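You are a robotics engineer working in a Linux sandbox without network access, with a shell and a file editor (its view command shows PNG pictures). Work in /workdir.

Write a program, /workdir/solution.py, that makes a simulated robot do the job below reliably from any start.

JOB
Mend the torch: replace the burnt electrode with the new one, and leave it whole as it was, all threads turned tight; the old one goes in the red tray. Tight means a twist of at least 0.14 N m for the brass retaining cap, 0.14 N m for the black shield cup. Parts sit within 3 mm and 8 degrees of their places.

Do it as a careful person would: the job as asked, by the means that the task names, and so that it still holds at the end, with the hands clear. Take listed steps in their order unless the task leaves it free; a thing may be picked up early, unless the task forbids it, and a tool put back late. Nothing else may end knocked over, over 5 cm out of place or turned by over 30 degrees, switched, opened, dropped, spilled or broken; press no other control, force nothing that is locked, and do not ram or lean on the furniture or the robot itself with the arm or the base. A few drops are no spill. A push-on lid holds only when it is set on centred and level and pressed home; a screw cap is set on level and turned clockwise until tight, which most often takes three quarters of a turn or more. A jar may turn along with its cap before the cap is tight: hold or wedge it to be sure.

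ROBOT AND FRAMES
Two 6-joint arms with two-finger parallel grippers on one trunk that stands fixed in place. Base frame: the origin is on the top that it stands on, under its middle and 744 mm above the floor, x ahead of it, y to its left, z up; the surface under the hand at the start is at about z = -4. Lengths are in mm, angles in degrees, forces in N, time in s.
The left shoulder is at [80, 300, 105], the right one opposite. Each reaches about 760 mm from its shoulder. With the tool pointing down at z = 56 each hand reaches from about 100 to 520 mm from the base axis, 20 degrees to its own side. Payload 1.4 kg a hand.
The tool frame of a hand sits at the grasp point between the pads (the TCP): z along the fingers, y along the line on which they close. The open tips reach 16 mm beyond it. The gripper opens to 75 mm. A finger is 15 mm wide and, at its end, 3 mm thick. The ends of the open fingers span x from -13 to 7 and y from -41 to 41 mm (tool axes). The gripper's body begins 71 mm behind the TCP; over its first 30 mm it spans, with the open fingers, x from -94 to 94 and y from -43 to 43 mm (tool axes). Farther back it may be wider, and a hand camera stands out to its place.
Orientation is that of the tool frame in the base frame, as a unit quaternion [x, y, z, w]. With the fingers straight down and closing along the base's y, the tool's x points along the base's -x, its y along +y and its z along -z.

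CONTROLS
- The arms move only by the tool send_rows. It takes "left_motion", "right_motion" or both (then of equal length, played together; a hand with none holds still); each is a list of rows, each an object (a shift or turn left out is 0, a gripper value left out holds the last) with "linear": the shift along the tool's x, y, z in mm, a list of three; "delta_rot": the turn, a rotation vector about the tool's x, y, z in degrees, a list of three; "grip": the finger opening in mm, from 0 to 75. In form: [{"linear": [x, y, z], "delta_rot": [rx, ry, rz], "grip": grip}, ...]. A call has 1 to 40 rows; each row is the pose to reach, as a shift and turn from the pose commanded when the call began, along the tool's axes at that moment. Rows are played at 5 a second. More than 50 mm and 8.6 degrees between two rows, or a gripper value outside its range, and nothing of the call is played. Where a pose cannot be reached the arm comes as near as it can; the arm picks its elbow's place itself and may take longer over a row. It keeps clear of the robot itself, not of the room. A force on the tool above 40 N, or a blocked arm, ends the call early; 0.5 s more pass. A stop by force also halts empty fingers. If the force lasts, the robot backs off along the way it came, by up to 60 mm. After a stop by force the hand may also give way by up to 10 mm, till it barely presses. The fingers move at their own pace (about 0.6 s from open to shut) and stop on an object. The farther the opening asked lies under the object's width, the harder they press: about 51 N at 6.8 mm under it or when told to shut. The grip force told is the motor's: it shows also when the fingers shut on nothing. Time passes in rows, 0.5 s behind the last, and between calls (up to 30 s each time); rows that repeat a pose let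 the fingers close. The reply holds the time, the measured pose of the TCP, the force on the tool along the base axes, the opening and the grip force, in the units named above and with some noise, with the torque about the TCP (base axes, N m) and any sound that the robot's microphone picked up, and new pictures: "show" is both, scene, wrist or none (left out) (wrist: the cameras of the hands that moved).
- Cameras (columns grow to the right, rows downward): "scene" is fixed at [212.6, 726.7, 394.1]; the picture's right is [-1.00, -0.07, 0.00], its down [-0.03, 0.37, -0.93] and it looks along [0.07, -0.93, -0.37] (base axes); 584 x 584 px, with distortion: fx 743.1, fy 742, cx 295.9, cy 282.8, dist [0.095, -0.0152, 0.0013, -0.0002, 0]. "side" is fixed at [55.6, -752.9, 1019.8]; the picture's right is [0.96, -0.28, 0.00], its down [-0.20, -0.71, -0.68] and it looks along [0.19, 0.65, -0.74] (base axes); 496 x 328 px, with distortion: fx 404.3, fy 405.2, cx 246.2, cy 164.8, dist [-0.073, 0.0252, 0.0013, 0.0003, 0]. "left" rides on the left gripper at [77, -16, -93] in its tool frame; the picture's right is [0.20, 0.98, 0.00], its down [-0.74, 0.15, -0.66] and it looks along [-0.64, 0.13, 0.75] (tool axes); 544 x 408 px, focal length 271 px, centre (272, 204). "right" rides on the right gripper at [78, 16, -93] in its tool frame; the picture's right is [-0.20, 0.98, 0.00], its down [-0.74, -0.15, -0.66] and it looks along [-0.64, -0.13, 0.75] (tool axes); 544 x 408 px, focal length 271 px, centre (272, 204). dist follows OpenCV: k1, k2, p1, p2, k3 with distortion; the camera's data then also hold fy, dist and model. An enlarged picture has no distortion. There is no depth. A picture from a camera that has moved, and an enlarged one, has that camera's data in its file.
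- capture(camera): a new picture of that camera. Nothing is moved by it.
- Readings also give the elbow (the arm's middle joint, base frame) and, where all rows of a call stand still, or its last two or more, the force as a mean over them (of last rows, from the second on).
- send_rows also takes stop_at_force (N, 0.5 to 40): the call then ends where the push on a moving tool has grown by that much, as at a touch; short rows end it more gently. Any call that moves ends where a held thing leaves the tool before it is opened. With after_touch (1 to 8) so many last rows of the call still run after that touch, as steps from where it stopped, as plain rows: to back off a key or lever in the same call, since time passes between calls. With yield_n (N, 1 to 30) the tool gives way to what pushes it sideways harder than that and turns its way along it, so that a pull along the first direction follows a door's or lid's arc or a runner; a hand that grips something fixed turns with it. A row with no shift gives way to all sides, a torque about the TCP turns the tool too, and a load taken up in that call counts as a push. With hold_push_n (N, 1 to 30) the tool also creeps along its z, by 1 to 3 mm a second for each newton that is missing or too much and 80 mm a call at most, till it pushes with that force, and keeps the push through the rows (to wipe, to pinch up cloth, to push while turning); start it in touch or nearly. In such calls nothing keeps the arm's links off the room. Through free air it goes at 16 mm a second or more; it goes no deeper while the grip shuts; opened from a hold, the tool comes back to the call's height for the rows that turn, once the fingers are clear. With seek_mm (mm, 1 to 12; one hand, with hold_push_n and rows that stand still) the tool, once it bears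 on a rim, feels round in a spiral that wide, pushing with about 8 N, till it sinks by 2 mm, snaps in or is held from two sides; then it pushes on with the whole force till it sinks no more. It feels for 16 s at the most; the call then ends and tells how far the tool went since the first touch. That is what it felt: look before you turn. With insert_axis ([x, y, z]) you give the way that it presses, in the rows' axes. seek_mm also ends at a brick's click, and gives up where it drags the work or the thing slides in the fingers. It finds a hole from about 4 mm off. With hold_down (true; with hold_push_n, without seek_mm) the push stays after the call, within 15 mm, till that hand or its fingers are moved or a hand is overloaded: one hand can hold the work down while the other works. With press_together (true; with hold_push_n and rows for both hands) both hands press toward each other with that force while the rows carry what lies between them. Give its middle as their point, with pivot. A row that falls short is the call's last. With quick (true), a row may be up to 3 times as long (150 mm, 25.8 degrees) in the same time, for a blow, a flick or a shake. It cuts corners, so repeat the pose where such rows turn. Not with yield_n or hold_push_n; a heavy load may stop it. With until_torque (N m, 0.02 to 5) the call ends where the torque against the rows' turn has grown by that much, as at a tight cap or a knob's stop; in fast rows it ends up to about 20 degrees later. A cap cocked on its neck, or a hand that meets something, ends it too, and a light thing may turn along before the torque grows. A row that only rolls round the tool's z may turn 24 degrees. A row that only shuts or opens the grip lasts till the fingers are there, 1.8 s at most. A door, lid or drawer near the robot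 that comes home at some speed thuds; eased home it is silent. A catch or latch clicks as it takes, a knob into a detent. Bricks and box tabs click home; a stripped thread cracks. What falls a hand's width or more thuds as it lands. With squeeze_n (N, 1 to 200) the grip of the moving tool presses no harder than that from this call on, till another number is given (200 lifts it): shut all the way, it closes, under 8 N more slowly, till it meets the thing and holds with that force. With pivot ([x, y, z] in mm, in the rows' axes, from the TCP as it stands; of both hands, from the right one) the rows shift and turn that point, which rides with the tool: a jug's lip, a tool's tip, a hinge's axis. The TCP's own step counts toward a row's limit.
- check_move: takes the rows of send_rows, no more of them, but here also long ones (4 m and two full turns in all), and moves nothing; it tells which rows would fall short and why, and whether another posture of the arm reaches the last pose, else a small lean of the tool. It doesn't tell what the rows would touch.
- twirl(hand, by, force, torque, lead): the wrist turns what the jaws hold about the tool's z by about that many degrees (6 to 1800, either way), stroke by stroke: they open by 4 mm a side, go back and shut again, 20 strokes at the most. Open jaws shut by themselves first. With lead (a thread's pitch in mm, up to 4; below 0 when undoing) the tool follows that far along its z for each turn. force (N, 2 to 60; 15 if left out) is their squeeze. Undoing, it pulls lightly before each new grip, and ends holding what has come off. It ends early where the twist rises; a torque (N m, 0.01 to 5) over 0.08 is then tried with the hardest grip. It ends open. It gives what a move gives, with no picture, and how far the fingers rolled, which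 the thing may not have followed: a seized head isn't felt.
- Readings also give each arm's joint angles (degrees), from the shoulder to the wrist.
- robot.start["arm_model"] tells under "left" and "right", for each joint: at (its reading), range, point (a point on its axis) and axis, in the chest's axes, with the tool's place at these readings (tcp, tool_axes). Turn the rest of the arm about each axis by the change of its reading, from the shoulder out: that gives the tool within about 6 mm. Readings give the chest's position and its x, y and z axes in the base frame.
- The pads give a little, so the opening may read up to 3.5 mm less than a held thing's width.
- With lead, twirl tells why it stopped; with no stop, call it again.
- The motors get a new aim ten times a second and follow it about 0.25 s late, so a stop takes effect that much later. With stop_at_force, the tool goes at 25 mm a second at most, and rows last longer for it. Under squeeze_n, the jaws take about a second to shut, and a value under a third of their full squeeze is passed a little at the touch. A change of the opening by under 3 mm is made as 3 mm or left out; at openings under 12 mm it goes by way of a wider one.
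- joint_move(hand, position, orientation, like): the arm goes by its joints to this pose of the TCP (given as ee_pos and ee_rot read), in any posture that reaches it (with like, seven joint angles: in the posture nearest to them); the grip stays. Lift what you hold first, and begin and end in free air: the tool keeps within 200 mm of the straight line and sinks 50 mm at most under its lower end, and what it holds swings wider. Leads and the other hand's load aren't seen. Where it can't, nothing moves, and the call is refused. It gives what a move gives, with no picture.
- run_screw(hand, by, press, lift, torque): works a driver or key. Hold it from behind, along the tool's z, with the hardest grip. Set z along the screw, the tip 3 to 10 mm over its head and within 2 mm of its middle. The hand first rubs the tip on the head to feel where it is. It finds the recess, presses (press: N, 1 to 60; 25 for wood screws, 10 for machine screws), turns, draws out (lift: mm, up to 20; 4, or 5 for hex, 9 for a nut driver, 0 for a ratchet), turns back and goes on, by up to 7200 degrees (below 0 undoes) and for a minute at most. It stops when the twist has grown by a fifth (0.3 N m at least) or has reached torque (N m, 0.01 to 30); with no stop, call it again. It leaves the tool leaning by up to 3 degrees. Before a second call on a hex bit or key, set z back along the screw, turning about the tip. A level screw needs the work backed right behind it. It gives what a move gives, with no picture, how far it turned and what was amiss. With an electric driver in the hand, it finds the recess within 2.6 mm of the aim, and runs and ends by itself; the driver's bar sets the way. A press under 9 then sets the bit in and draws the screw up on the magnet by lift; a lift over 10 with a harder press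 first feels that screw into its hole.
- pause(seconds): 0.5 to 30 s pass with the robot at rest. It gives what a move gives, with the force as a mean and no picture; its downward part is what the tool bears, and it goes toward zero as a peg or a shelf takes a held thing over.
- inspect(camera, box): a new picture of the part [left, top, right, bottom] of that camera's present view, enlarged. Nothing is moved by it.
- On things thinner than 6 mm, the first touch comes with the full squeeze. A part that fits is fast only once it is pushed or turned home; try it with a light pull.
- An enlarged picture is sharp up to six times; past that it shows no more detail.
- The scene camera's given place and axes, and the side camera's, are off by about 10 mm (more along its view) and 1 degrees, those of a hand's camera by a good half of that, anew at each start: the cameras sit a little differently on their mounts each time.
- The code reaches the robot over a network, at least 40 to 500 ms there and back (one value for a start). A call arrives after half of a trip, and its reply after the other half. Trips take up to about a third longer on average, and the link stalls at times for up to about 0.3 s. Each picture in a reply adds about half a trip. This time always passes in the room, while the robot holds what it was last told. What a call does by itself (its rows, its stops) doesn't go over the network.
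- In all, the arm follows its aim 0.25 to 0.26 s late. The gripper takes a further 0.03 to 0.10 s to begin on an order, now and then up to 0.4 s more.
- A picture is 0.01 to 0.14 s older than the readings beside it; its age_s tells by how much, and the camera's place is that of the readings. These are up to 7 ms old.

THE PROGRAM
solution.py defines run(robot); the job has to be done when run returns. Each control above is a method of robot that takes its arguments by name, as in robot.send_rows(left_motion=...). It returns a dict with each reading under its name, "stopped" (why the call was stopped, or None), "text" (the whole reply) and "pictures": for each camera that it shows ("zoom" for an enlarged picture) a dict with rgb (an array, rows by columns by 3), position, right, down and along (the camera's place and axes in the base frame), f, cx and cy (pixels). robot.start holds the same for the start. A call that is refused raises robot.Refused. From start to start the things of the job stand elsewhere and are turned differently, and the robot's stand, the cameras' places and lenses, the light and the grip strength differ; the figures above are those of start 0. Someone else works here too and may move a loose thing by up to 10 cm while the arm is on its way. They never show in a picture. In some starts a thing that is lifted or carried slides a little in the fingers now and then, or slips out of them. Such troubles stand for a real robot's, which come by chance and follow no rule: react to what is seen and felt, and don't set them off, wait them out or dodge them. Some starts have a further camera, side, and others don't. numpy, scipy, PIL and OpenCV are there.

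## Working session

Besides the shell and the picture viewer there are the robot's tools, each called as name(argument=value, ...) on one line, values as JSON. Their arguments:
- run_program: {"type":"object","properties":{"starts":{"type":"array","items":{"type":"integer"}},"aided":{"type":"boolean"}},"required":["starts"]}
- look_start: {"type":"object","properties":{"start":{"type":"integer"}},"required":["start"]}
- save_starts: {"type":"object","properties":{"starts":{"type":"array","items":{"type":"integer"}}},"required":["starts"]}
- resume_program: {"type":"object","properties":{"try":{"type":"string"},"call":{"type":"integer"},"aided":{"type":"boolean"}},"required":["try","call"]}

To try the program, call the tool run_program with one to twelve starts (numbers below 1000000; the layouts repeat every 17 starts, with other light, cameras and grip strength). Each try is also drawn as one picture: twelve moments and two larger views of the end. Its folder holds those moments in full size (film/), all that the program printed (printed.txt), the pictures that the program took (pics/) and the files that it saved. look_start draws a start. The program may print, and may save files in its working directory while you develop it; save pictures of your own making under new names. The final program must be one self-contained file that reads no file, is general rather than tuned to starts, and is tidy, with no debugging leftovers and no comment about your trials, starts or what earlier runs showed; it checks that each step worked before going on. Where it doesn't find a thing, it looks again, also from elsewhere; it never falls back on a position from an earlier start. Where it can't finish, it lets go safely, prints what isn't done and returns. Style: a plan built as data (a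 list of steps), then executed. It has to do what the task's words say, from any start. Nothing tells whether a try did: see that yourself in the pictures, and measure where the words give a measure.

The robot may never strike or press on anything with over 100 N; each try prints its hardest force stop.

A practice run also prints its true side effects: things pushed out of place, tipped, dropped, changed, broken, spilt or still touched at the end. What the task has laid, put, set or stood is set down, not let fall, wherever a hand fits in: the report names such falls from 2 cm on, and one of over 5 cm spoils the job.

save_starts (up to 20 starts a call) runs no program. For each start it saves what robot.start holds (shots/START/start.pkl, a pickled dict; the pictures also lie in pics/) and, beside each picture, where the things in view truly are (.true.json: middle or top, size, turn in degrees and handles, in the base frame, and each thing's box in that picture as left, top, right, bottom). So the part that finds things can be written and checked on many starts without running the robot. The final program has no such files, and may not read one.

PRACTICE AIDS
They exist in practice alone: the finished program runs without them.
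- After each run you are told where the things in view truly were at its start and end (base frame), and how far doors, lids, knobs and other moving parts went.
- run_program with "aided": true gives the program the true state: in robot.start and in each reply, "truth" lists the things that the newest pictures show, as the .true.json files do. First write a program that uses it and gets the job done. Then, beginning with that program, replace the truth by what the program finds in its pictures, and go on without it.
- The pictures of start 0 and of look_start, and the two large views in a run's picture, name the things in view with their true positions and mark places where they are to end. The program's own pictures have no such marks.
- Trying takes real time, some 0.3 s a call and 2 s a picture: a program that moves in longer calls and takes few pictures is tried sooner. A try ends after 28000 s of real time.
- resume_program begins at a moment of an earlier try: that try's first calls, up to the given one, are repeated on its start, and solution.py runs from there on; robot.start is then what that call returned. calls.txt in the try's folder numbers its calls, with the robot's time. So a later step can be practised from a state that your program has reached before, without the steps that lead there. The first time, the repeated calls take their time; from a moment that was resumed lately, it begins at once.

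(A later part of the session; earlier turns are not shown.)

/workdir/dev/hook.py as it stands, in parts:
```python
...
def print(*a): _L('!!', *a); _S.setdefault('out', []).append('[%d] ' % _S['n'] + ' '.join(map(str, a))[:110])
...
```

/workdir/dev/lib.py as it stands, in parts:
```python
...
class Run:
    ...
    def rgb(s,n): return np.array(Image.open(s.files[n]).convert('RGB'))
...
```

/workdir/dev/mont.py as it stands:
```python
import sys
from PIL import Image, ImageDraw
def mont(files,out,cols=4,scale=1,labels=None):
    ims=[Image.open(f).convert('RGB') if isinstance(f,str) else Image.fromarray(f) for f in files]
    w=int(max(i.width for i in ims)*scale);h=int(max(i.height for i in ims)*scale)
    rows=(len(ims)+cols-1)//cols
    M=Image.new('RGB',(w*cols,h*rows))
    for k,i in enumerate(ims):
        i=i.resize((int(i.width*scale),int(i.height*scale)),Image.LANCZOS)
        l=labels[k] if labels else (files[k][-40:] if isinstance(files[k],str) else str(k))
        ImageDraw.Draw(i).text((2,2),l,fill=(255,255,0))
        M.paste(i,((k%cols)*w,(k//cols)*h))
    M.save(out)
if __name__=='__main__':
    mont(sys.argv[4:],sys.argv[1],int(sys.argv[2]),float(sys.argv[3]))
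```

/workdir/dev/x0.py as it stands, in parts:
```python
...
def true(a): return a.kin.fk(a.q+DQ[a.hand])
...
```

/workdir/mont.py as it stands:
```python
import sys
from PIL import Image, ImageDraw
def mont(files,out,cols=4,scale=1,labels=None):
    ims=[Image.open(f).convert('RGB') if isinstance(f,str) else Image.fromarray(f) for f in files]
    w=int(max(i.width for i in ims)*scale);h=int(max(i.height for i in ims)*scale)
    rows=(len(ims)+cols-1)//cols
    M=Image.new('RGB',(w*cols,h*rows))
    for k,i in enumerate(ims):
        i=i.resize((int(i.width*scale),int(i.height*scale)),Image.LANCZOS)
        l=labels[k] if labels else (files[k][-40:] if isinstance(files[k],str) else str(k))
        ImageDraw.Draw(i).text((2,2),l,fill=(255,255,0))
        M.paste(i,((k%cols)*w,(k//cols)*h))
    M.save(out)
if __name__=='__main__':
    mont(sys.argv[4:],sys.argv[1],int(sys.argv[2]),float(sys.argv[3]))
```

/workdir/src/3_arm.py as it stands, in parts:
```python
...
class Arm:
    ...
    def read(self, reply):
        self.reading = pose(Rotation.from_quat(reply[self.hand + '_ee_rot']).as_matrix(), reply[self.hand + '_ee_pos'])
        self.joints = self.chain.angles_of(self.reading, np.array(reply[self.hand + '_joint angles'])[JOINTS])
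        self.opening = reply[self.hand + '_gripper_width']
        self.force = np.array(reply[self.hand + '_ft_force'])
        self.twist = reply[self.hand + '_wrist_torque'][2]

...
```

```bash
cd /workdir && cat dev/hook.py; cat dev/lib.py; cat dev/sm.py; cat dev/t2.py
```

```text
# ======================= development hook (not part of the final program)
import pickle as _pk, time as _time, traceback as _tb, builtins as _bi
np.set_printoptions(precision=1, suppress=True, linewidth=220)
_S = dict(log=[], rec=[], truth={}, n=0, fits=0, job=None, clock=0, depth=0, t0=None, img={})
def _L(*a):
    _S['log'].append('[%d %.0fs] ' % (_S['n'], _S['clock']) + ' ' * _S['depth'] + ' '.join(('%.2f' % x if isinstance(x, (float, np.floating)) else str(x)) for x in a))
def print(*a): _L('!!', *a); _S.setdefault('out', []).append('[%d] ' % _S['n'] + ' '.join(map(str, a))[:110])
class _Rob:
    def __init__(s, r): s.r = r; s.start = r.start; s.Refused = r.Refused; s.note(r.start)
    def note(s, rep):
        for t in rep.get('truth') or []:
            if 'centre' not in t: continue
            _S['truth'][t['name']] = (t, _S['n'])
            if t['name'] == 'black shield cup' and _S['t0'] is None: _S['t0'] = t
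    def __getattr__(s, name):
        def call(**kw):
            _S['n'] += 1
            rep = getattr(s.r, name)(**kw); s.note(rep); _S['clock'] = rep.get('clock', _S['clock'])
            keep = dict(rep); keep['pictures'] = {k: {**p, 'rgb': None} for k, p in (rep.get('pictures') or {}).items()}
            for p in (rep.get('pictures') or {}).values(): p['n'] = _S['n']
            _S['rec'].append((name, {k: (v if 'motion' not in k else len(v)) for k, v in kw.items()}, keep))
            extra = [l for l in rep.get('text', '').split('\n') if l and not l.startswith(('left', 'right', 'chest', 'clock'))]
            if name == 'send_rows' and (rep['stopped'] or extra): _L('   ROBOT', rep['stopped'], str(extra)[:200])
            return rep
        return call
_NAMES = {'burnt electrode': 'burnt electrode', 'new electrode': 'new electrode', 'swirl ring': 'cream swirl ring', 'nozzle': 'copper torch nozzle', 'retaining cap': 'brass retaining cap', 'shield cup': 'black shield cup', 'red tray': 'red tray'}
def _rel(p): return np.array(p) - _S['job'].torch.pose[:3, 3]
def _true(thing):
    t, n = _S['truth'].get(_NAMES.get(thing.name), (None, 0)); t0 = _S['t0']
    if t is None or t0 is None: return ''
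    d = (bearing(_S['job'].torch.pose[:3, 0]) - t0['yaw'] + 90) % 180 - 90
    return 'TRUE@%d %s tilt %s' % (n, turn(UP * d) @ (np.array(t['centre']) - t0['centre']) + [0, 0, 96], t['tilt'])
def _draw(v, th, T, others):
    im = np.clip(v.rgb, 0, 255).astype(np.uint8)
    for c, P, N in v.outlines(th, T, others):
        for u, x in zip(v.project(P), v.edge_offsets(c, P, N, 1.3)): cv2.circle(im, tuple(int(round(a)) for a in u), 1, (0, 255, 255) if abs(x) < .6 else (255, 0, 255), -1)
    return im[::-1, ::-1]
def _wrap(cls, name, after=None, before=None):
    f = getattr(cls, name)
    def g(*a, **k):
        if before: before(*a, **k)
        r = f(*a, **k)
        if after: after(r, *a, **k)
        return r
    setattr(cls, name, g)
_wrap(View, '__init__', lambda r, s, p, g, c, h, *a: s.__dict__.update(n=p.get('n'), args=({**p, 'rgb': None}, g, c, h)))
def _save(s, th, views, T, **kw):
    others = s.known(th, s.tray) if th in s.things.values() else []
    _S.setdefault('meas', []).append(dict(thing=[k for k, t in {**s.things, 'whole torch': s.whole_torch}.items() if t is th][0], views=[(v.args, v.camera) for v in views], T=T, n=_S['n'],
        others={k: t.pose for k, t in s.things.items() if t in others}, **kw))
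def _m(f, s, th, views, guess, slack, **k):
    _L('measure', th.name, [v.n for v in views], 'q', f.quality, 'at', _rel(to_world(f.pose, th.middle)), 'lean', lean(f.pose), 'd', difference(f.pose, guess, th.middle), _true(th))
    _save(s, th, views, f.pose, guess=guess, slack=slack, q=f.quality)
_wrap(Bench, 'measure', _m)
_wrap(Bench, 'look', lambda v, s, *a, **k: _S.__setitem__('views', _S.get('views', [])[-1:] + [v]))
def _e(r, s, th, p):
    _L('examine', th.name, _rel(p), r, *([_rel(th.centre), 'lean', lean(th.pose)] if r else []), _true(th))
    _save(s, th, _S.get('views', []), th.pose if r else pose(LEVEL, p - th.middle), guess=None, slack=None, q=float(r))
_wrap(Bench, 'examine', _e)
def _lo(r, a, tool): _L('lower ->', r, 'F', a.force, 'side', difference(a.tool, tool)[3:5])
_wrap(Arm, 'lower', _lo)
_wrap(Arm, 'shut', lambda r, a, p, q: _L('shut', a.hand, p.name, a.opening, 'F', a.force) if q == CARRY_SQUEEZE else None)
def _mv(r, a, tool, within=3.0, **k):
    if within < 1: _L('move', _S['n'] - _S['n0'], 'calls, miss', difference(a.tool, tool))
_wrap(Arm, 'move', _mv, lambda *a, **k: _S.__setitem__('n0', _S['n']))
_wrap(Job, 'choose_grasp', lambda r, s, p, *a: _L('grasp', p.name, 'cost', r[0], r[1].hand, 'q', r[1].solve(r[2])[0], 'z', r[2][:3, 2]))
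_wrap(Job, 'carry', lambda r, s, a, t: _L('carried to', _rel(r[:3, 3]), 'q', a.joints))
_wrap(Job, 'wrench', lambda r, s, a, p: _L('wrench', r, [x[2][a.hand + '_wrist_torque'][2] for x in _S['rec'][_S['w0'] + 2:]]), lambda *a: _S.__setitem__('w0', len(_S['rec'])))
_wrap(Job, 'roll', lambda r, s, a, p, x, y, *z, **k: _L('stroke', r, 'roll', s.present_roll(a), 'z', a.tool[2, 3], 'F', a.force, 'M', a.twist, 'w', a.opening) if z else None)
_run = run
def run(robot):
    _wrap(Job, '__init__', lambda r, s, *a: _S.__setitem__('job', s))
    def logged(text, f):
        def g(job, *a):
            _S['depth'] = 0; _L('STEP', text, 'cpu %.0f' % _time.process_time()); _S['depth'] = 2
            r = f(job, *a)
            if a and isinstance(a[0], Arm):
                m = a[0].model; th = job.whole_torch
                res = np.array([difference(m.camera(q) @ S, th.pose, th.middle) for q, S, _ in m.sightings])
                _L('cal', len(res), 'rms*10', res.std(0) * 10, 'err', m.errors, 'tips', np.array([norm(to_local(m.true_mount, t)[:2] - u * to_local(m.true_mount, t)[2]) for t, u in m.tips]))
            return r
        return g
    PLAN[:] = [(t, logged(t, f), *a) for t, f, *a in PLAN][:_UPTO]
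    try: _run(_Rob(robot))
    except Exception: _L(_tb.format_exc()); _S.setdefault('out', []).append(_tb.format_exc()[-400:])
    finally:
        j = _S['job']
        open('log.txt', 'w').write('\n'.join(_S['log']) + '\n')
        _pk.dump(dict(rec=_S['rec'], meas=_S.get('meas'), start={**robot.start, 'pictures': None}, clutter=j.clutter.astype(np.float32), table=None if j.table is None else j.table.data, poses={k: t.pose for k, t in j.things.items()}, cal=[(a.model.mount, a.model.errors, a.gains) for a in j.arms]), open('log.pkl', 'wb'))
        _bi.print('\n'.join(_S.get('out', [])[-8:]))
import sys,pickle,glob,time,os;sys.path.insert(0,'/workdir/dev')
from PIL import Image
for f in sorted(glob.glob('/workdir/src/[1-9]_*.py')): exec(compile(open(f).read(),f,'exec'))
from mont import mont
np.set_printoptions(precision=2,suppress=True,linewidth=200)
class Run:
    def __init__(s,name):
        a,_,b=name.partition('_');s.dir=f'/workdir/runs/{int(a):03d}_start{b}' if not name.startswith(('/','runs')) else name
        s.D=pickle.load(open(s.dir+'/log.pkl','rb'));s.meas=s.D['meas'] or [];s.rec=s.D['rec']
        fs=sorted([f for f in glob.glob(s.dir+'/pics/*.png') if '/000_' not in f],key=lambda f:int(os.path.basename(f).split('_')[0]))
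        ns=[i+1 for i,r in enumerate(s.rec) if r[0] in('inspect','capture')];s.files=dict(zip(ns,fs[len(fs)-len(ns):]))
    def rgb(s,n): return np.array(Image.open(s.files[n]).convert('RGB'))
    def views(s,m):
        out=[]
        for (p,g,c,h),cam in m['views']:
            v=View({**p,'rgb':s.rgb(p['n'])},g,c,h);v.camera=cam;v.n=p['n'];out.append(v)
        return out
    def others(s,m,TH):
        for k,T in m['others'].items(): TH[k].pose=T
        return [TH[k] for k in m['others']]
def draw(v,th,T,others=(),crop=False):
    im=np.clip(v.rgb,0,255).astype(np.uint8);k=1;o0=np.zeros(2)
    if crop:
        c=to_world(T,th.middle);r=(max(th.radius,th.height/2)*1.25+6)*v.focal/v.depth(c);k=150/r;o0=v.project(c)-r
        im=cv2.warpAffine(im,np.array([[k,0,-k*o0[0]],[0,k,-k*o0[1]]]),(300,300))
    for c,P,N in v.outlines(th,T,others):
        o=v.edge_offsets(c,P,N,1.3)
        for u,x in zip((v.project(P)-o0)*k,o): cv2.circle(im,tuple(int(round(a)) for a in u),1,(0,255,255) if abs(x)<.5 else (255,0,255),-1)
    return im[::-1,::-1]
# sm.py RUN cols scale crop selectors...   (selector: thing name or call number)
exec(open('/workdir/dev/lib.py').read())
R=Run(sys.argv[1]);TH=make_things();ims=[];lab=[];seen=set()
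for m in R.meas:
    if m['thing'] in sys.argv[5:] or str(m['n']) in sys.argv[5:]:
        for v in R.views(m):
            if v.n in seen: continue
            seen.add(v.n);ims.append(draw(v,TH[m['thing']],m['T'],R.others(m,TH),int(sys.argv[4])));lab.append('%d %s q%.2f'%(v.n,m['thing'],m['q']))
mont(ims,'/workdir/v/a.png',int(sys.argv[2]),float(sys.argv[3]),lab)
exec(open('dev/t1.py').read().split("if __name__")[0]);exec(open('src/3_arm.py').read())
def torch(d):
    screws=[Solid('steel',[(d['rs'],8),(d['rs'],d['zs']-.7),(d['rs']-.7,d['zs'])],at=(x,y)) for x in(-d['a'],d['a']) for y in(-d['b'],d['b'])]
    return Thing('t',[Solid('blue',[(.5,d['z0']),(1.5,d['z0']+1),(1.5,d['z1']-1),(.5,d['z1'])],core=(48.5,d['B'])),Solid('blue',[(d['rc'],8),(d['rc'],31),(d['rc']-1,32)]),
      Solid('brown',[(d['rb'],d['zb']),(d['rb'],61),(d['rb']-1,62)]),*screws,Solid('black',[(d['r0'],d['zk']),(d['r0'],68),(d['rk'],68.01),(d['rk'],105),(d['r1'],105.01),(d['r1'],d['zz']),(d['r2'],d['z2'])]),Solid('copper',[(d['r3'],d['z2']),(d['r4'],d['z4'])])])
d=dict(rs=4.4,zs=12,a=40,b=24,z0=0,z1=8,B=33.5,rc=29,rb=23.3,zb=32,r0=23.6,rk=23.7,zk=62,r1=23.6,zz=109,r2=17,z2=119.2,r3=16.5,r4=7,z4=130)
V=[];CAL={}
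for run in ['runs/004_start10','runs/004_start3']:
    D=pickle.load(open(run+'/log.pkl','rb'));L=D['log'];st=D['start']
    for h in('left','right'):
        es=[e for e in L if e['hand']==h];g=white_balance([e['p'] for e in es])
        ch=Chain(st['arm_model'][h],pose(LEVEL,st['chest position']));cal=CAL[run,h]=Calibration(ch,inv(es[0]['T'])@camT(es[0]['p']))
        def mk(e):
            q=ch.angles_of(camT(e['p'])@inv(cal.mount),e['q']);v=View(e['p'],g,cal.camera(q),[(cal.tool(q),e['w'])]);v.joints=q;v.cal=cal;return v
        for e in es:
            if e['tag']=='fing' and e['w']>10 and e['box']:
                v=mk(e);cal.tips+=list(find_fingertips(v,cal.tool(v.joints),e['w']))
        cal.update(None);print(len(cal.tips),cal.errors[18:],[(to_local(cal.true_mount,t)[:2]-u*to_local(cal.true_mount,t)[2]) for t,u in cal.tips])
        th=torch(d)
        for e in es:
            if e['tag']=='cal':
                v=mk(e);c=candidates(v,th);f=Fit(th,[v],c[0][0][1],[4,4,10,30,30,30],reach=10);v.T=f.pose
                if f.quality>.5: V.append(v)
                v.shades={}
print(len(V))
keys=list(d)
for it in range(3):
    th=torch(d);alts=[torch({**d,k:d[k]+.3}) for k in keys];H=np.eye(len(keys))*1.;b=np.zeros(len(keys));Q=[];RS=[]
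    for v in V:
        v.f=f=Fit(th,[v],v.T,[4,4,10,30,30,30],reach=1.5);v.T=f.pose;Q.append(f.quality);rows=[]
        if it==2: v.shades={};continue
        eye=to_local(v.T,v.eye)
        for i,s in enumerate(th.solids):
            one=Thing.__new__(Thing);one.__dict__.update(th.__dict__);one.solids=[s];th.pose=v.T
            for c,P,N in v.outlines(one,v.T,[th]):
                o=v.edge_offsets(c,P,N,1.3);Pl=to_local(v.T,P);Nl=N@v.T[:3,:3];J=np.zeros((len(P),len(keys)))
                for k,a in enumerate(alts):
                    if np.allclose(a.solids[i].mesh,s.mesh): continue
                    P2,_=a.solids[i].outline(eye,.4);j=cKDTree(unit(P2-eye)).query(unit(Pl-eye))[1];J[:,k]=np.clip(((P2[j]-Pl)*Nl).sum(1)/.3,-1,1)
                rows.append(np.c_[np.cross(Pl,Nl),Nl,J,o])
        R=np.vstack(rows);R=R[np.isfinite(R[:,-1])];RS.append(np.median(abs(R[:,-1])));R=R/np.sqrt(1+(R[:,-1:]/.4)**2)
        U=np.linalg.qr(R[:,:6])[0];J=R[:,6:-1]-U@(U.T@R[:,6:-1]);H+=J.T@J;b+=J.T@R[:,-1];v.shades={}
    print('quality',np.median(Q),np.median(RS) if RS else '')
    for key,cal in CAL.items():
        vs=[v for v in V if v.cal is cal];cal.sightings=[]
        th.pose=pose(turn(UP*turn_vector(vs[0].T[:3,:3])),vs[0].T[:3,3]*[1,1,0])
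        for v in vs: cal.add_sighting(v,v.f)
        t=time.time();cal.update(th)
        r=np.array([difference(cal.camera(q)@S,th.pose,th.middle).reshape(2,3)@cal.camera(q)[:3,:3] for q,S,_ in cal.sightings]).reshape(-1,6)
        print(key[1],'rms',r.std(0),'%.1fs'%(time.time()-t),cal.errors if it==2 else '')
    for k,x in zip(keys,np.linalg.solve(H,b)): d[k]+=x
    print({k:round(float(x),2) for k,x in d.items()})
```

```bash
cd /workdir && ls runs && cut -c1-210 runs/012_start12/log.txt | sed -n 20,260p | grep -v "ROBOT" | head -170
```

```text
002_start12
003_start12
004_start10
004_start3
005_start10
006_start10
007_start10
008_start10
009_start10
010_start10
011_start3
012_start12
012_start3
[70 115s]   measure torch [70] q 0.83 at [ 0.6 -0.9 65.2] lean 0.14 d [-0.   0.1 -0.   0.6 -0.9  0.3] 
[72 119s]   measure torch [72] q 0.86 at [ 1.2 -0.7 65.1] lean 0.06 d [-0.1  0.  -0.3  1.2 -0.7  0.2] 
[74 123s]   measure torch [74] q 0.83 at [-0.4  0.1 65.2] lean 0.14 d [-0.1  0.1 -0.  -0.4  0.1  0.3] 
[74 123s]   cal 10 rms*10 [0.5 0.8 1.4 4.5 3.9 2.7] err [ -0.4  -0.5  -0.8   8.8   5.    4.1  -0.1  -1.5   1.6   0.6  -0.7  -1.5  -0.   -0.1   0.   -0.2  -0.3  -0.    0.8  -0.2   0.3  10.3   4.2 -11.1] tips [ 0
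[74 123s] STEP map the table cpu 15
[74 123s] STEP find the tray cpu 16
[79 135s]   examine red tray [-30.  146.5  12. ] True [-27.6 146.9  14. ] lean 5.10 TRUE@79 [-29.1 147.4  12. ] tilt 0
[79 135s] STEP find the new electrode cpu 18
[84 151s]   examine new electrode [110.  -65.1  20. ] True [111.  -68.8  18.7] lean 0.06 TRUE@84 [109.1 -69.4  20. ] tilt 0
[84 151s] STEP unscrew the shield cup cpu 22
[91 172s]   stroke True roll -100.00 z 97.17 F [0. 2. 0.] M 0.00 w 46.70
[99 195s]   stroke True roll -100.00 z 97.70 F [0.4 0.9 0.1] M 0.03 w 46.70
[106 217s]   stroke True roll -100.00 z 97.35 F [0.5 0.1 2.8] M 0.01 w 45.80
[113 238s]   stroke True roll -100.00 z 97.38 F [1.  2.2 2.3] M -0.06 w 46.70
[120 260s]   stroke True roll -100.00 z 96.75 F [2.2 1.8 1.5] M 0.00 w 46.70
[127 282s]   stroke True roll -100.00 z 96.71 F [1.  1.9 1.6] M 0.01 w 45.80
[134 293s]   measure shield cup [133, 134] q 0.85 at [ -0.5  -0.2 100.8] lean 0.58 d [ 0.5 -0.3  1.7 -0.5 -0.2  0.2] TRUE@134 [  0.   0. 101.] tilt 0
[134 293s] STEP set the shield cup aside cpu 23
[134 293s]   grasp shield cup cost 0.47 right q [47.5 11.4 98.  49.2 90.   1.4] z [ 0.2  0.2 -0.9]
[137 295s]   measure shield cup [136, 137] q 0.84 at [ -0.4  -0.3 100.7] lean 0.58 d [ 0.   0.  -0.8  0.  -0.1 -0.1] TRUE@137 [  0.   0. 101.] tilt 0
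[140 301s]   move 3 calls, miss [-0.1 -0.1  0.2  0.4  0.1 -0. ]
[141 304s]   shut right shield cup 46.70 F [-0.1  1.6  0.5]
[143 310s]   carried to [-94.8 -66.5   0. ] q [ 52.7 -11.9 120.   51.9  90.1   1. ]
[144 310s]   measure shield cup [144] q 0.78 at [-94.  -66.3 103.4] lean 1.30 d [-0.5  0.8 -1.1  0.6  0.5 -1.4] TRUE@144 [-94.9 -66.8 105. ] tilt 1
[150 319s]   lower -> -0.05 F [ 1.  -0.3  4. ] side [-1.  -0.4]
[153 324s]   measure shield cup [153] q 0.77 at [-94.8 -66.2  33.5] lean 0.25 d [ 0.  -0.3  1.   1.1  0.7 -0.3] TRUE@153 [-95.8 -65.8  34. ] tilt 0
[153 324s] STEP unscrew the retaining cap cpu 24
[160 344s]   stroke True roll -100.00 z 100.50 F [1.4 2.  2.4] M 0.01 w 33.60
[167 366s]   stroke True roll -100.00 z 100.09 F [1.  2.  1.2] M -0.04 w 33.60
[175 388s]   stroke True roll -100.00 z 99.88 F [1.1 2.3 2.3] M -0.01 w 33.00
[182 410s]   stroke True roll -100.00 z 100.05 F [-1.8 -2.4 -1.4] M 0.07 w 33.60
[189 432s]   stroke True roll -100.00 z 100.45 F [2.2 2.7 2.1] M -0.04 w 33.60
[196 454s]   stroke True roll -100.00 z 100.55 F [1.2 1.1 0. ] M -0.01 w 33.00
[203 465s]   measure retaining cap [202, 203] q 0.86 at [-0.7 -0.2 97.3] lean 0.72 d [-0.5  0.6 -0.2 -0.7 -0.2 -1.2] TRUE@203 [-1.  0. 98.] tilt 0
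[203 465s] STEP set the retaining cap aside cpu 26
[203 465s]   grasp retaining cap cost 1.60 right q [47.5 11.3 97.9 49.4 90.   1.4] z [ 0.2  0.2 -0.9]
[206 467s]   measure retaining cap [205, 206] q 0.84 at [-0.7 -0.2 97.2] lean 0.67 d [-0.1 -0.3 -0.1  0.  -0.1 -0.1] TRUE@206 [-1.  0. 98.] tilt 0
[210 474s]   move 4 calls, miss [0.1 0.3 0.  0.2 0.7 0.6]
[211 476s]   shut right retaining cap 33.60 F [-0.3  0.5 -0.3]
[213 483s]   carried to [-134.8   23.5    0. ] q [ 68.5   0.5 115.7  42.2  89.5   0.8]
[214 483s]   measure retaining cap [214] q 0.80 at [-132.9   23.1   70.3] lean 1.33 d [ 1.1 -1.3 -0.   0.6  1.6 -0.9] TRUE@214 [-134.7   22.7   72. ] tilt 0
[221 492s]   lower -> -0.53 F [-1.1 -1.8 -0.9] side [-1.9  0.8]
[224 496s]   measure retaining cap [224] q 0.96 at [-136.1   26.6   17.4] lean 0.13 d [ 0.1  0.1 -2.5  0.5  2.3 -1.5] TRUE@224 [-136.7   25.7   19. ] tilt 0
[224 496s] STEP set the nozzle aside cpu 27
[224 496s]   grasp nozzle cost 2.18 right q [47.4 11.2 94.3 53.1 89.9  1.3] z [ 0.2  0.2 -0.9]
[227 499s]   measure nozzle [226, 227] q 0.90 at [ -0.6  -0.3 112.4] lean 0.71 d [ 0.4 -0.6  0.2 -0.6 -0.3 -0.1] TRUE@227 [  0.   0. 113.] tilt 0
[230 504s]   move 3 calls, miss [ 0.2 -0.1  0.   0.3  0.2  0.2]
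[231 506s]   shut right nozzle 20.80 F [0.1 0.4 0.3]
[233 512s]   carried to [ -49.8 -136.5    0. ] q [ 33.7 -13.8 130.9  42.9  90.    1.3]
[234 512s]   measure nozzle [234] q 0.58 at [ -46.7 -133.8   54.5] lean 3.84 d [-3.1 -2.1  0.3  3.9  2.2 -4.3] TRUE@234 [ -50.7 -135.4   59. ] tilt 1
[241 522s]   lower -> -4.01 F [-0.9 -0.5  3.2] side [-0.3 -1.9]
[244 526s]   measure nozzle [244] q 0.70 at [ -51.9 -138.6    9.1] lean 0.06 d [-0.1 -0.  -0.6 -1.9 -0.2  0.6] TRUE@244 [ -54.8 -140.3   13. ] tilt 0
[244 526s] STEP set the swirl ring aside cpu 28
[244 526s]   grasp swirl ring cost 3.44 right q [47.4 11.4 97.5 49.6 90.   1.3] z [ 0.2  0.2 -0.9]
[247 529s]   measure swirl ring [246, 247] q 0.96 at [-0.4  0.1 92.1] lean 1.18 d [ 1.  -0.6  0.2 -0.4  0.1  0.1] TRUE@247 [ 0.  0. 92.] tilt 0
[249 533s]   move 2 calls, miss [ 0.  -0.   0.   0.4 -0.   0. ]
[250 535s]   shut right swirl ring 19.80 F [ 0.5 -0.5  0.6]
[252 541s]   carried to [ -19.8 -221.5    0. ] q [ 11.3 -13.7 130.8  43.2  90.2   1. ]
[253 541s]   measure swirl ring [253] q 0.98 at [ -18.3 -222.5   53.3] lean 0.93 d [-0.2  0.9 -0.1 -0.1 -0.1 -1.1] TRUE@253 [ -17.8 -222.8   54. ] tilt 1
[260 551s]   lower -> -0.33 F [-2.2 -0.6 11.6] side [-1.2  1.7]
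[264 556s]   measure swirl ring [264] q 0.95 at [ -20.2 -220.4    6.9] lean 0.07 d [ 0.  -0.1  1.5  0.8 -0.6 -0.7] TRUE@264 [ -20.8 -219.8    8. ] tilt 0
[264 556s] STEP put the burnt electrode in the tray cpu 29
[271 569s]   examine red tray [-26.9 147.7  12. ] True [-27.7 147.2  11.4] lean 0.81 TRUE@271 [-29.1 147.4  12. ] tilt 0
[271 569s]   grasp burnt electrode cost 5.50 left q [51.4 22.4 82.9 55.2 88.  -0. ] z [ 0.2 -0.3 -0.9]
[274 573s]   measure burnt electrode [273, 274] q 1.00 at [-0.3  0.4 92.2] lean 0.04 d [ 0.  -0.   0.3 -0.3  0.4  0.2] TRUE@274 [ 0.  0. 92.] tilt 0
[278 579s]   move 4 calls, miss [ 0.   0.1  0.  -0.4  0.4 -1.1]
[279 581s]   shut left burnt electrode 12.20 F [ 0.3 -0.2  0.2]
[281 587s]   carried to [-27.7 147.2   4. ] q [ 39.9  -2.8 118.3  48.6  98.1  29.7]
[282 587s]   measure burnt electrode [282] q 1.00 at [-30.6 148.   68.5] lean 2.12 d [-0.3 -2.6  0.4 -1.2 -0.2  0.6] TRUE@282 [-30.1 148.4  68. ] tilt 1
[289 597s]   lower -> -0.11 F [-0.9 -0.4  6.1] side [ 1.2 -0.9]
[293 602s]   measure burnt electrode [293] q 0.97 at [-26.3 145.1  24.1] lean 0.44 d [-0.  -0.3  1.3  0.2 -1.2  0.2] TRUE@293 [-27.1 146.4  24. ] tilt 0
[293 602s] STEP put the new electrode in cpu 31
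[293 602s]   grasp new electrode cost 6.36 right q [ 27.2  29.2  89.1  50.8  72.4 -59.4] z [ 0.   0.3 -0.9]
[296 610s]   measure new electrode [296] q 0.90 at [110.  -68.4  19.3] lean 0.19 d [ 0.1  0.2 -0.9 -1.   0.4  0.6] TRUE@296 [109.1 -69.4  20. ] tilt 0
[298 612s]   measure new electrode [298] q 0.83 at [109.4 -67.3  19. ] lean 0.28 d [ 0.1  0.   0.5 -0.5  1.  -0.3] TRUE@298 [109.1 -69.4  20. ] tilt 0
[298 612s]   measure new electrode [296, 298] q 0.77 at [109.9 -66.8  18.3] lean 0.76 d [ 0.3  0.4 -0.9  0.5  0.5 -0.7] TRUE@298 [109.1 -69.4  20. ] tilt 0
[302 617s]   move 4 calls, miss [ 0.3 -0.1  0.   0.9  1.2  1.2]
[303 620s]   shut right new electrode 12.20 F [-2.9 -1.1 -0.4]
[305 625s]   carried to [ 0.  0. 72.] q [47.4 12.3 85.7 61.1 89.7  1.2]
[308 627s]   measure new electrode [307, 308] q 0.97 at [ -1.1  -0.1 118.4] lean 0.26 d [ 0.3 -0.1  0.4 -1.7  0.2  1.8] TRUE@308 [ -1.   0. 118.] tilt 1
[309 629s]   move 1 calls, miss [ 0.1 -0.1  0.  -0.3 -0.  -0.5]
[313 634s]   move 4 calls, miss [ 0.2 -0.2 -0.1  0.8  0.   0.9]
[320 643s]   lower -> -0.57 F [-1.5 -0.3  5.5] side [-0.5  0.1]
[322 643s]   measure new electrode [321, 322] q 0.84 at [ 0.6  0.1 91.6] lean 2.26 d [-1.4  1.8 -0.2  1.1 -0.   0.1] TRUE@322 [ 0.  0. 92.] tilt 1
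[327 649s]   measure new electrode [326, 327] q 0.90 at [-0.1 -0.2 92.2] lean 0.41 d [-0.3  0.3 -0.  -0.1 -0.2  0.2] TRUE@327 [ 0.  0. 92.] tilt 0
[327 649s] STEP put the swirl ring on cpu 32
[327 649s]   grasp swirl ring cost 3.54 right q [ 11.9 -11.4 140.6  30.1  90.1   1.4] z [ 0.3  0.1 -0.9]
[329 653s]   measure swirl ring [329] q 0.97 at [ -20.2 -219.7    7.1] lean 0.10 d [-0.  -0.  -0.1 -0.1  0.8  0.1] TRUE@329 [ -20.8 -219.8    8. ] tilt 0
[331 655s]   measure swirl ring [331] q 0.84 at [ -20.5 -219.6    6.8] lean 0.23 d [-0.  -0.1 -1.1 -0.2  0.1 -0.3] TRUE@331 [ -20.8 -219.8    8. ] tilt 0
[331 655s]   measure swirl ring [329, 331] q 0.90 at [ -19.7 -219.6    6.4] lean 0.43 d [ 0.  -0.2  1.5  0.8  0.  -0.4] TRUE@331 [ -20.8 -219.8    8. ] tilt 0
[335 660s]   move 4 calls, miss [-0.3 -0.3 -0.1 -0.4 -0.4  0.3]
[336 663s]   shut right swirl ring 19.80 F [ 0.5  0.1 -0.6]
[338 669s]   carried to [ 0.  0. 84.] q [47.6 11.1 86.9 60.5 90.6  1.6]
[341 670s]   measure swirl ring [340, 341] q 0.75 at [ -2.7  -0.7 134.1] lean 1.35 d [ 1.5 -0.7 -0.1 -2.1 -0.2  1.6] TRUE@341 [ -3.  -1. 134.] tilt 1
[342 672s]   move 1 calls, miss [ 0.4  0.3  0.  -0.2  0.1  0.4]
[345 676s]   move 3 calls, miss [-0.1 -0.2  0.   0.1  0.3 -0.1]
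[356 691s]   lower -> -0.25 F [-0.2  1.3  3.8] side [-0.2 -0. ]
[358 691s]   measure swirl ring [357, 358] q 0.90 at [ 0.6 -0.3 92.3] lean 0.41 d [-0.3 -0.2  0.1  0.8 -0.3  0.6] TRUE@358 [ 1. -0. 92.] tilt 2
[362 695s]   measure swirl ring [361, 362] q 0.96 at [ 0.5 -0.2 92.2] lean 1.25 d [ 1.1 -0.5 -1.   0.5 -0.2  0.2] TRUE@362 [ 0.  0. 92.] tilt 0
[362 695s] STEP put the nozzle on cpu 34
[362 695s]   grasp nozzle cost 2.10 right q [ 33.4 -11.3 140.4  30.   90.    1.4] z [ 0.3  0.2 -0.9]
[364 699s]   measure nozzle [364] q 0.70 at [ -51.5 -139.6    9.3] lean 0.11 d [-0.1 -0.  -0.2  0.5 -1.   0.2] TRUE@364 [ -54.8 -140.3   13. ] tilt 0
[366 701s]   measure nozzle [366] q 0.82 at [ -51.7 -139.8    9.9] lean 0.04 d [ 0.1 -0.1 -0.8 -0.3 -0.2  0.6] TRUE@366 [ -54.8 -140.3   13. ] tilt 0
[366 701s]   measure nozzle [364, 366] q 0.73 at [ -52.2 -139.9   10.2] lean 0.24 d [ 0.1 -0.2 -3.4 -0.4 -0.1  0.3] TRUE@366 [ -54.8 -140.3   13. ] tilt 0
[370 706s]   move 4 calls, miss [-0.1  0.1 -0.1  0.8 -0.3  0.1]
[371 708s]   shut right nozzle 20.80 F [-0.5  0.2  0.6]
[373 714s]   carried to [  0.   0. 100.] q [47.1 11.9 83.4 63.5 89.7  1. ]
[376 716s]   measure nozzle [375, 376] q 0.82 at [ -2.1  -2.  137.7] lean 1.31 d [ 1.2 -1.5  0.3 -2.4 -1.7  1.8] TRUE@376 [ -1.  -2. 138.] tilt 1
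[378 719s]   move 2 calls, miss [-0.  -0.1 -0.2  0.1  0.3 -0.1]
[379 720s]   move 1 calls, miss [-0.  -0.  -0.2  0.3 -0.   0.1]
[386 729s]   lower -> -1.05 F [0.1 0.5 6.1] side [ 0.  -0.1]
[388 729s]   measure nozzle [387, 388] q 0.68 at [ -0.2   0.6 112.4] lean 0.30 d [ 0.1 -0.2  0.1 -0.3  0.7  1. ] TRUE@388 [  0.   1. 113.] tilt 1
[392 734s]   measure nozzle [391, 392] q 0.88 at [  0.    0.1 112.3] lean 0.78 d [ 0.5 -0.6 -1.1  0.   0.1 -0.2] TRUE@392 [  0.   0. 113.] tilt 0
[392 734s] STEP put the retaining cap on cpu 36
[392 734s]   grasp retaining cap cost 1.35 right q [ 69.6   5.4 123.4  29.6  90.    1.4] z [ 0.1  0.3 -0.9]
[394 738s]   measure retaining cap [394] q 0.92 at [-134.8   25.7   16.9] lean 0.17 d [ 0.  -0.  -2.1  1.4 -0.9 -0.6] TRUE@394 [-136.7   25.7   19. ] tilt 0
[396 740s]   measure retaining cap [396] q 0.84 at [-135.9   25.9   17.5] lean 0.23 d [ 0.1 -0.  -0.6 -1.2  0.1  0.6] TRUE@396 [-136.7   25.7   19. ] tilt 0
[396 740s]   measure retaining cap [394, 396] q 0.74 at [-135.2   25.7   17.3] lean 0.31 d [ 0.  -0.1 -4.2  0.7 -0.1 -0.2] TRUE@396 [-136.7   25.7   19. ] tilt 0
[400 745s]   move 4 calls, miss [-0.2  0.2 -0.  -0.1  0.5 -0.1]
[401 748s]   shut right retaining cap 33.30 F [ 0.1 -0.9  1.1]
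[403 753s]   carried to [ 0.  0. 79.] q [47.4 12.  82.  64.9 90.3  1. ]
[406 754s]   measure retaining cap [405, 406] q 0.79 at [ -1.6  -0.9 158.9] lean 2.15 d [ 1.2  1.8  0.6 -1.6 -0.8  1.6] TRUE@406 [ -1.  -1. 159.] tilt 1
[410 760s]   move 4 calls, miss [-0.3 -0.  -0.   0.6 -0.1  0.4]
[411 761s]   move 1 calls, miss [-0.2 -0.1  0.  -0.3 -0.5 -0.3]
[427 784s]   lower -> -1.05 F [-0.1  0.   3.6] side [-0.4 -0.1]
[429 784s]   measure retaining cap [428, 429] q 0.81 at [-0.2 -0.2 97.1] lean 2.85 d [ 0.9  2.6  0.3  0.2 -0.1 -0.3] TRUE@429 [ 0.  0. 98.] tilt 0
[433 788s]   measure retaining cap [432, 433] q 0.84 at [-0.5 -0.2 97.2] lean 0.33 d [-0.2  0.2  0.2 -0.5 -0.2 -1.3] TRUE@433 [ 0.  0. 98.] tilt 0
[433 788s] STEP tighten the retaining cap cpu 38
[440 810s]   stroke True roll 100.00 z 98.77 F [ 1.5 -0.4  2.9] M 0.02 w 33.30
[446 830s]   stroke True roll 100.00 z 98.48 F [-0.5 -0.3  1.6] M 0.02 w 33.60
[451 850s]   stroke True roll 100.00 z 98.67 F [2.  1.1 2.5] M 0.04 w 33.90
[459 873s]   stroke True roll 100.00 z 97.49 F [ 1.9 -0.4  2.4] M 0.03 w 33.00
[464 892s]   stroke True roll 100.00 z 98.81 F [2.6 0.5 4.5] M 0.02 w 33.90
[469 909s]   stroke False roll -13.77 z 99.39 F [-3.5 -3.9 -0.5] M -0.16 w 33.00
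[487 934s]   wrench False [0.02, 0.04, 0.14, 0.24, 0.21, 0.21, 0.17, 0.23, 0.26, 0.24, 0.27, 0.23, 0.13, 0.24, 0.3, 0.36]
[492 944s]   stroke False roll -90.75 z 99.62 F [0.6 3.3 3.5] M -0.13 w 33.30
[501 957s]   wrench True [0.02, 0.14, 0.2, 0.26, 0.47, 0.58, 0.37]
[506 963s]   measure retaining cap [505, 506] q 0.81 at [-0.4 -0.3 94. ] lean 0.43 d [-0.3  0.3 -0.5 -0.4 -0.3 -1. ] TRUE@506 [ 0.  0. 95.] tilt 0
[506 963s] STEP put the shield cup on cpu 39
[506 963s]   grasp shield cup cost 0.57 right q [ 52.9  -9.  134.5  33.3  89.9   1.4] z [ 0.2  0.3 -0.9]
[508 967s]   measure shield cup [508] q 0.83 at [-95.9 -65.4  33.2] lean 0.29 d [-0.  -0.1  3.5 -1.1  0.8 -0.3] TRUE@508 [-95.8 -65.8  34. ] tilt 0
[510 970s]   measure shield cup [510] q 0.77 at [-95.3 -66.   33.1] lean 0.23 d [-0.4  0.3 -1.3  0.6 -0.6 -0.1] TRUE@510 [-95.8 -65.8  34. ] tilt 0
[510 970s]   measure shield cup [508, 510] q 0.76 at [-95.6 -65.5  33.1] lean 0.03 d [ 0.2 -0.1 -5.  -0.3  0.4 -0. ] TRUE@510 [-95.8 -65.8  34. ] tilt 0
[513 974s]   move 3 calls, miss [-0.2  0.1 -0.1 -0.2  0.2 -0.1]
[514 976s]   shut right shield cup 46.70 F [ 0.3 -0.6 -0.2]
[516 982s]   carried to [ 0.   0.  66.7] q [47.2 12.8 78.7 67.6 90.   1. ]
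[519 983s]   measure shield cup [518, 519] q 0.75 at [ -2.1  -0.7 170.4] lean 0.34 d [ 0.3  0.2 -0.5 -0.2 -0.7 -0.2] TRUE@519 [ -2.  -1. 171.] tilt 0
[523 989s]   move 4 calls, miss [-0.1 -0.1  0.3  0.9  0.4 -0. ]
[527 994s]   move 4 calls, miss [ 0.1 -0.   0.1 -0.2  0.8  0.5]
[547 1022s]   lower -> -1.27 F [-2.  -1.2  6.4] side [ 0.5 -0.9]
[549 1022s]   measure shield cup [548, 549] q 0.85 at [ -0.1  -0.3 100.4] lean 0.25 d [ 0.1  0.4  0.1 -0.6  0.6  1.1] TRUE@549 [  0.   0. 101.] tilt 0
[553 1027s]   measure shield cup [552, 553] q 0.84 at [ -0.4  -0.3 100.7] lean 0.55 d [ 0.5 -0.3 -2.3 -0.4 -0.3  0.1] TRUE@553 [  0.   0. 101.] tilt 0
[553 1027s] STEP tighten the shield cup cpu 41
[560 1049s]   stroke True roll 100.00 z 94.56 F [1.5 0.9 3.9] M 0.02 w 45.80
[565 1069s]   stroke True roll 100.00 z 95.26 F [ 2.8 -0.7  2.8] M 0.01 w 47.00
[570 1088s]   stroke True roll 100.00 z 95.50 F [ 1.  -1.   2.6] M 0.01 w 47.00
[575 1107s]   stroke True roll 100.00 z 94.65 F [1.4 0.3 3. ] M 0.00 w 45.80
[580 1126s]   stroke True roll 100.00 z 95.47 F [2.3 1.6 3.3] M 0.03 w 47.00
[585 1142s]   stroke False roll -26.43 z 95.86 F [0.3 1.9 2. ] M -0.21 w 47.00
[603 1166s]   wrench False [0.02, -0.04, 0.13, 0.17, 0.15, 0.16, 0.17, 0.23, 0.27, 0.28, 0.16, 0.23, 0.17, 0.24, 0.23, 0.3]
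[608 1176s]   stroke False roll -97.06 z 96.62 F [ 1.2  2.1 -0.2] M -0.19 w 45.80
[618 1190s]   wrench True [0.0, -0.01, 0.01, 0.19, 0.28, 0.41, 0.54, 0.21]
[623 1196s]   measure shield cup [622, 623] q 0.83 at [-0.4 -0.2 96.1] lean 0.70 d [ 0.6 -0.4  0.  -0.4 -0.2  0.2] TRUE@623 [ 0.  0. 96.] tilt 0
[623 1196s] STEP take the hands clear cpu 42
[624 1202s]   !! The torch is mended.
```

```bash
cd /workdir && cat > dev/raw.py <<'E'
# raw.py RUN cols scale calls...
exec(open('/workdir/dev/lib.py').read())
R=Run(sys.argv[1]);ns=[int(a) for a in sys.argv[4:]]
mont([R.rgb(n)[::-1,::-1] for n in ns],'/workdir/v/b.png',int(sys.argv[2]),float(sys.argv[3]),[str(n) for n in ns])
E
python3 dev/raw.py 12_12 3 1 226 227 234 244 366 376; python3 dev/sm.py 12_12 5 1 1 nozzle
```

```text
(no output)
```

View /workdir/v/b.png

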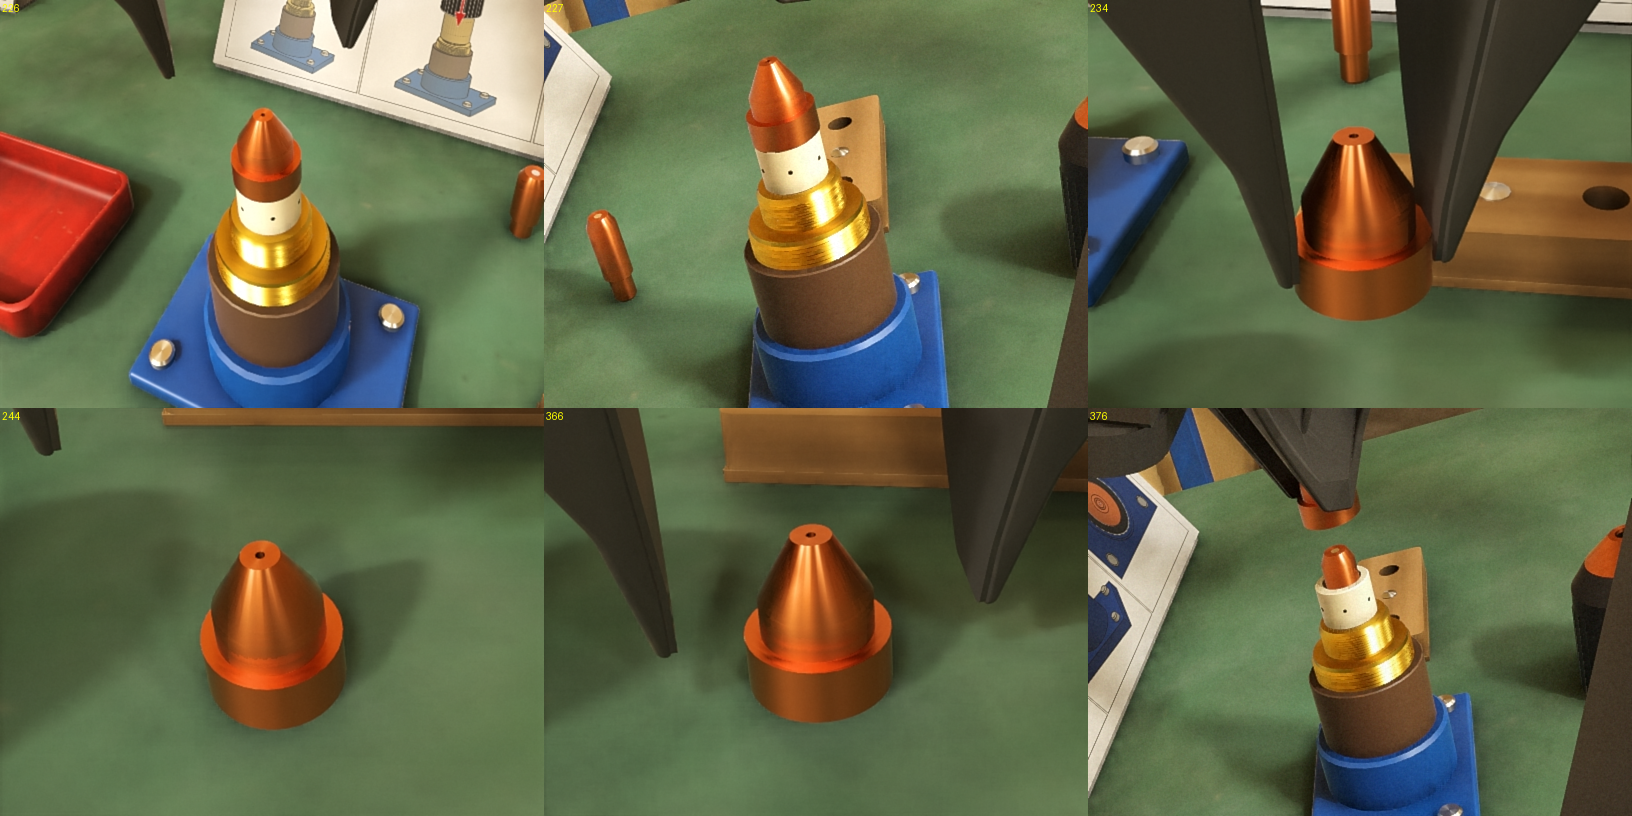

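View /workdir/v/a.png

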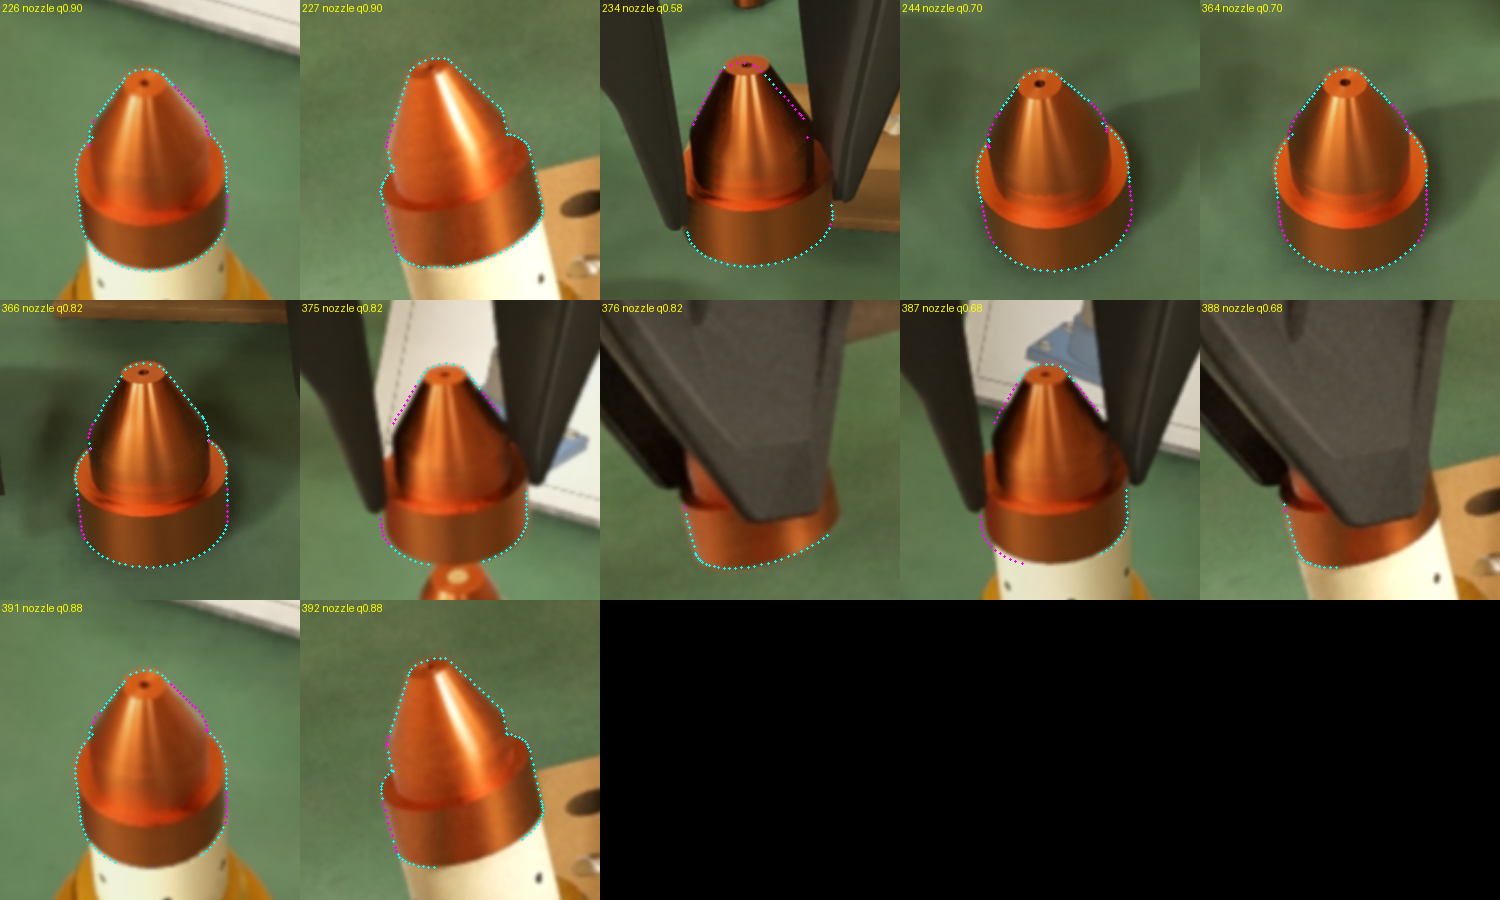

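```bash
cd /workdir && python3 dev/sm.py 12_12 5 1 1 cap; python3 - <<'E'
import json
for t in json.load(open('/workdir/shots/12/pics/000_scene.true.json')) if True else []:
    print(t)
E
ls shots/12/pics
```

```text
time_s
things
000_left.json
000_left.png
000_left.true.json
000_right.json
000_right.png
000_right.true.json
000_scene.json
000_scene.png
000_scene.true.json
000_side.json
000_side.png
000_side.true.json
```

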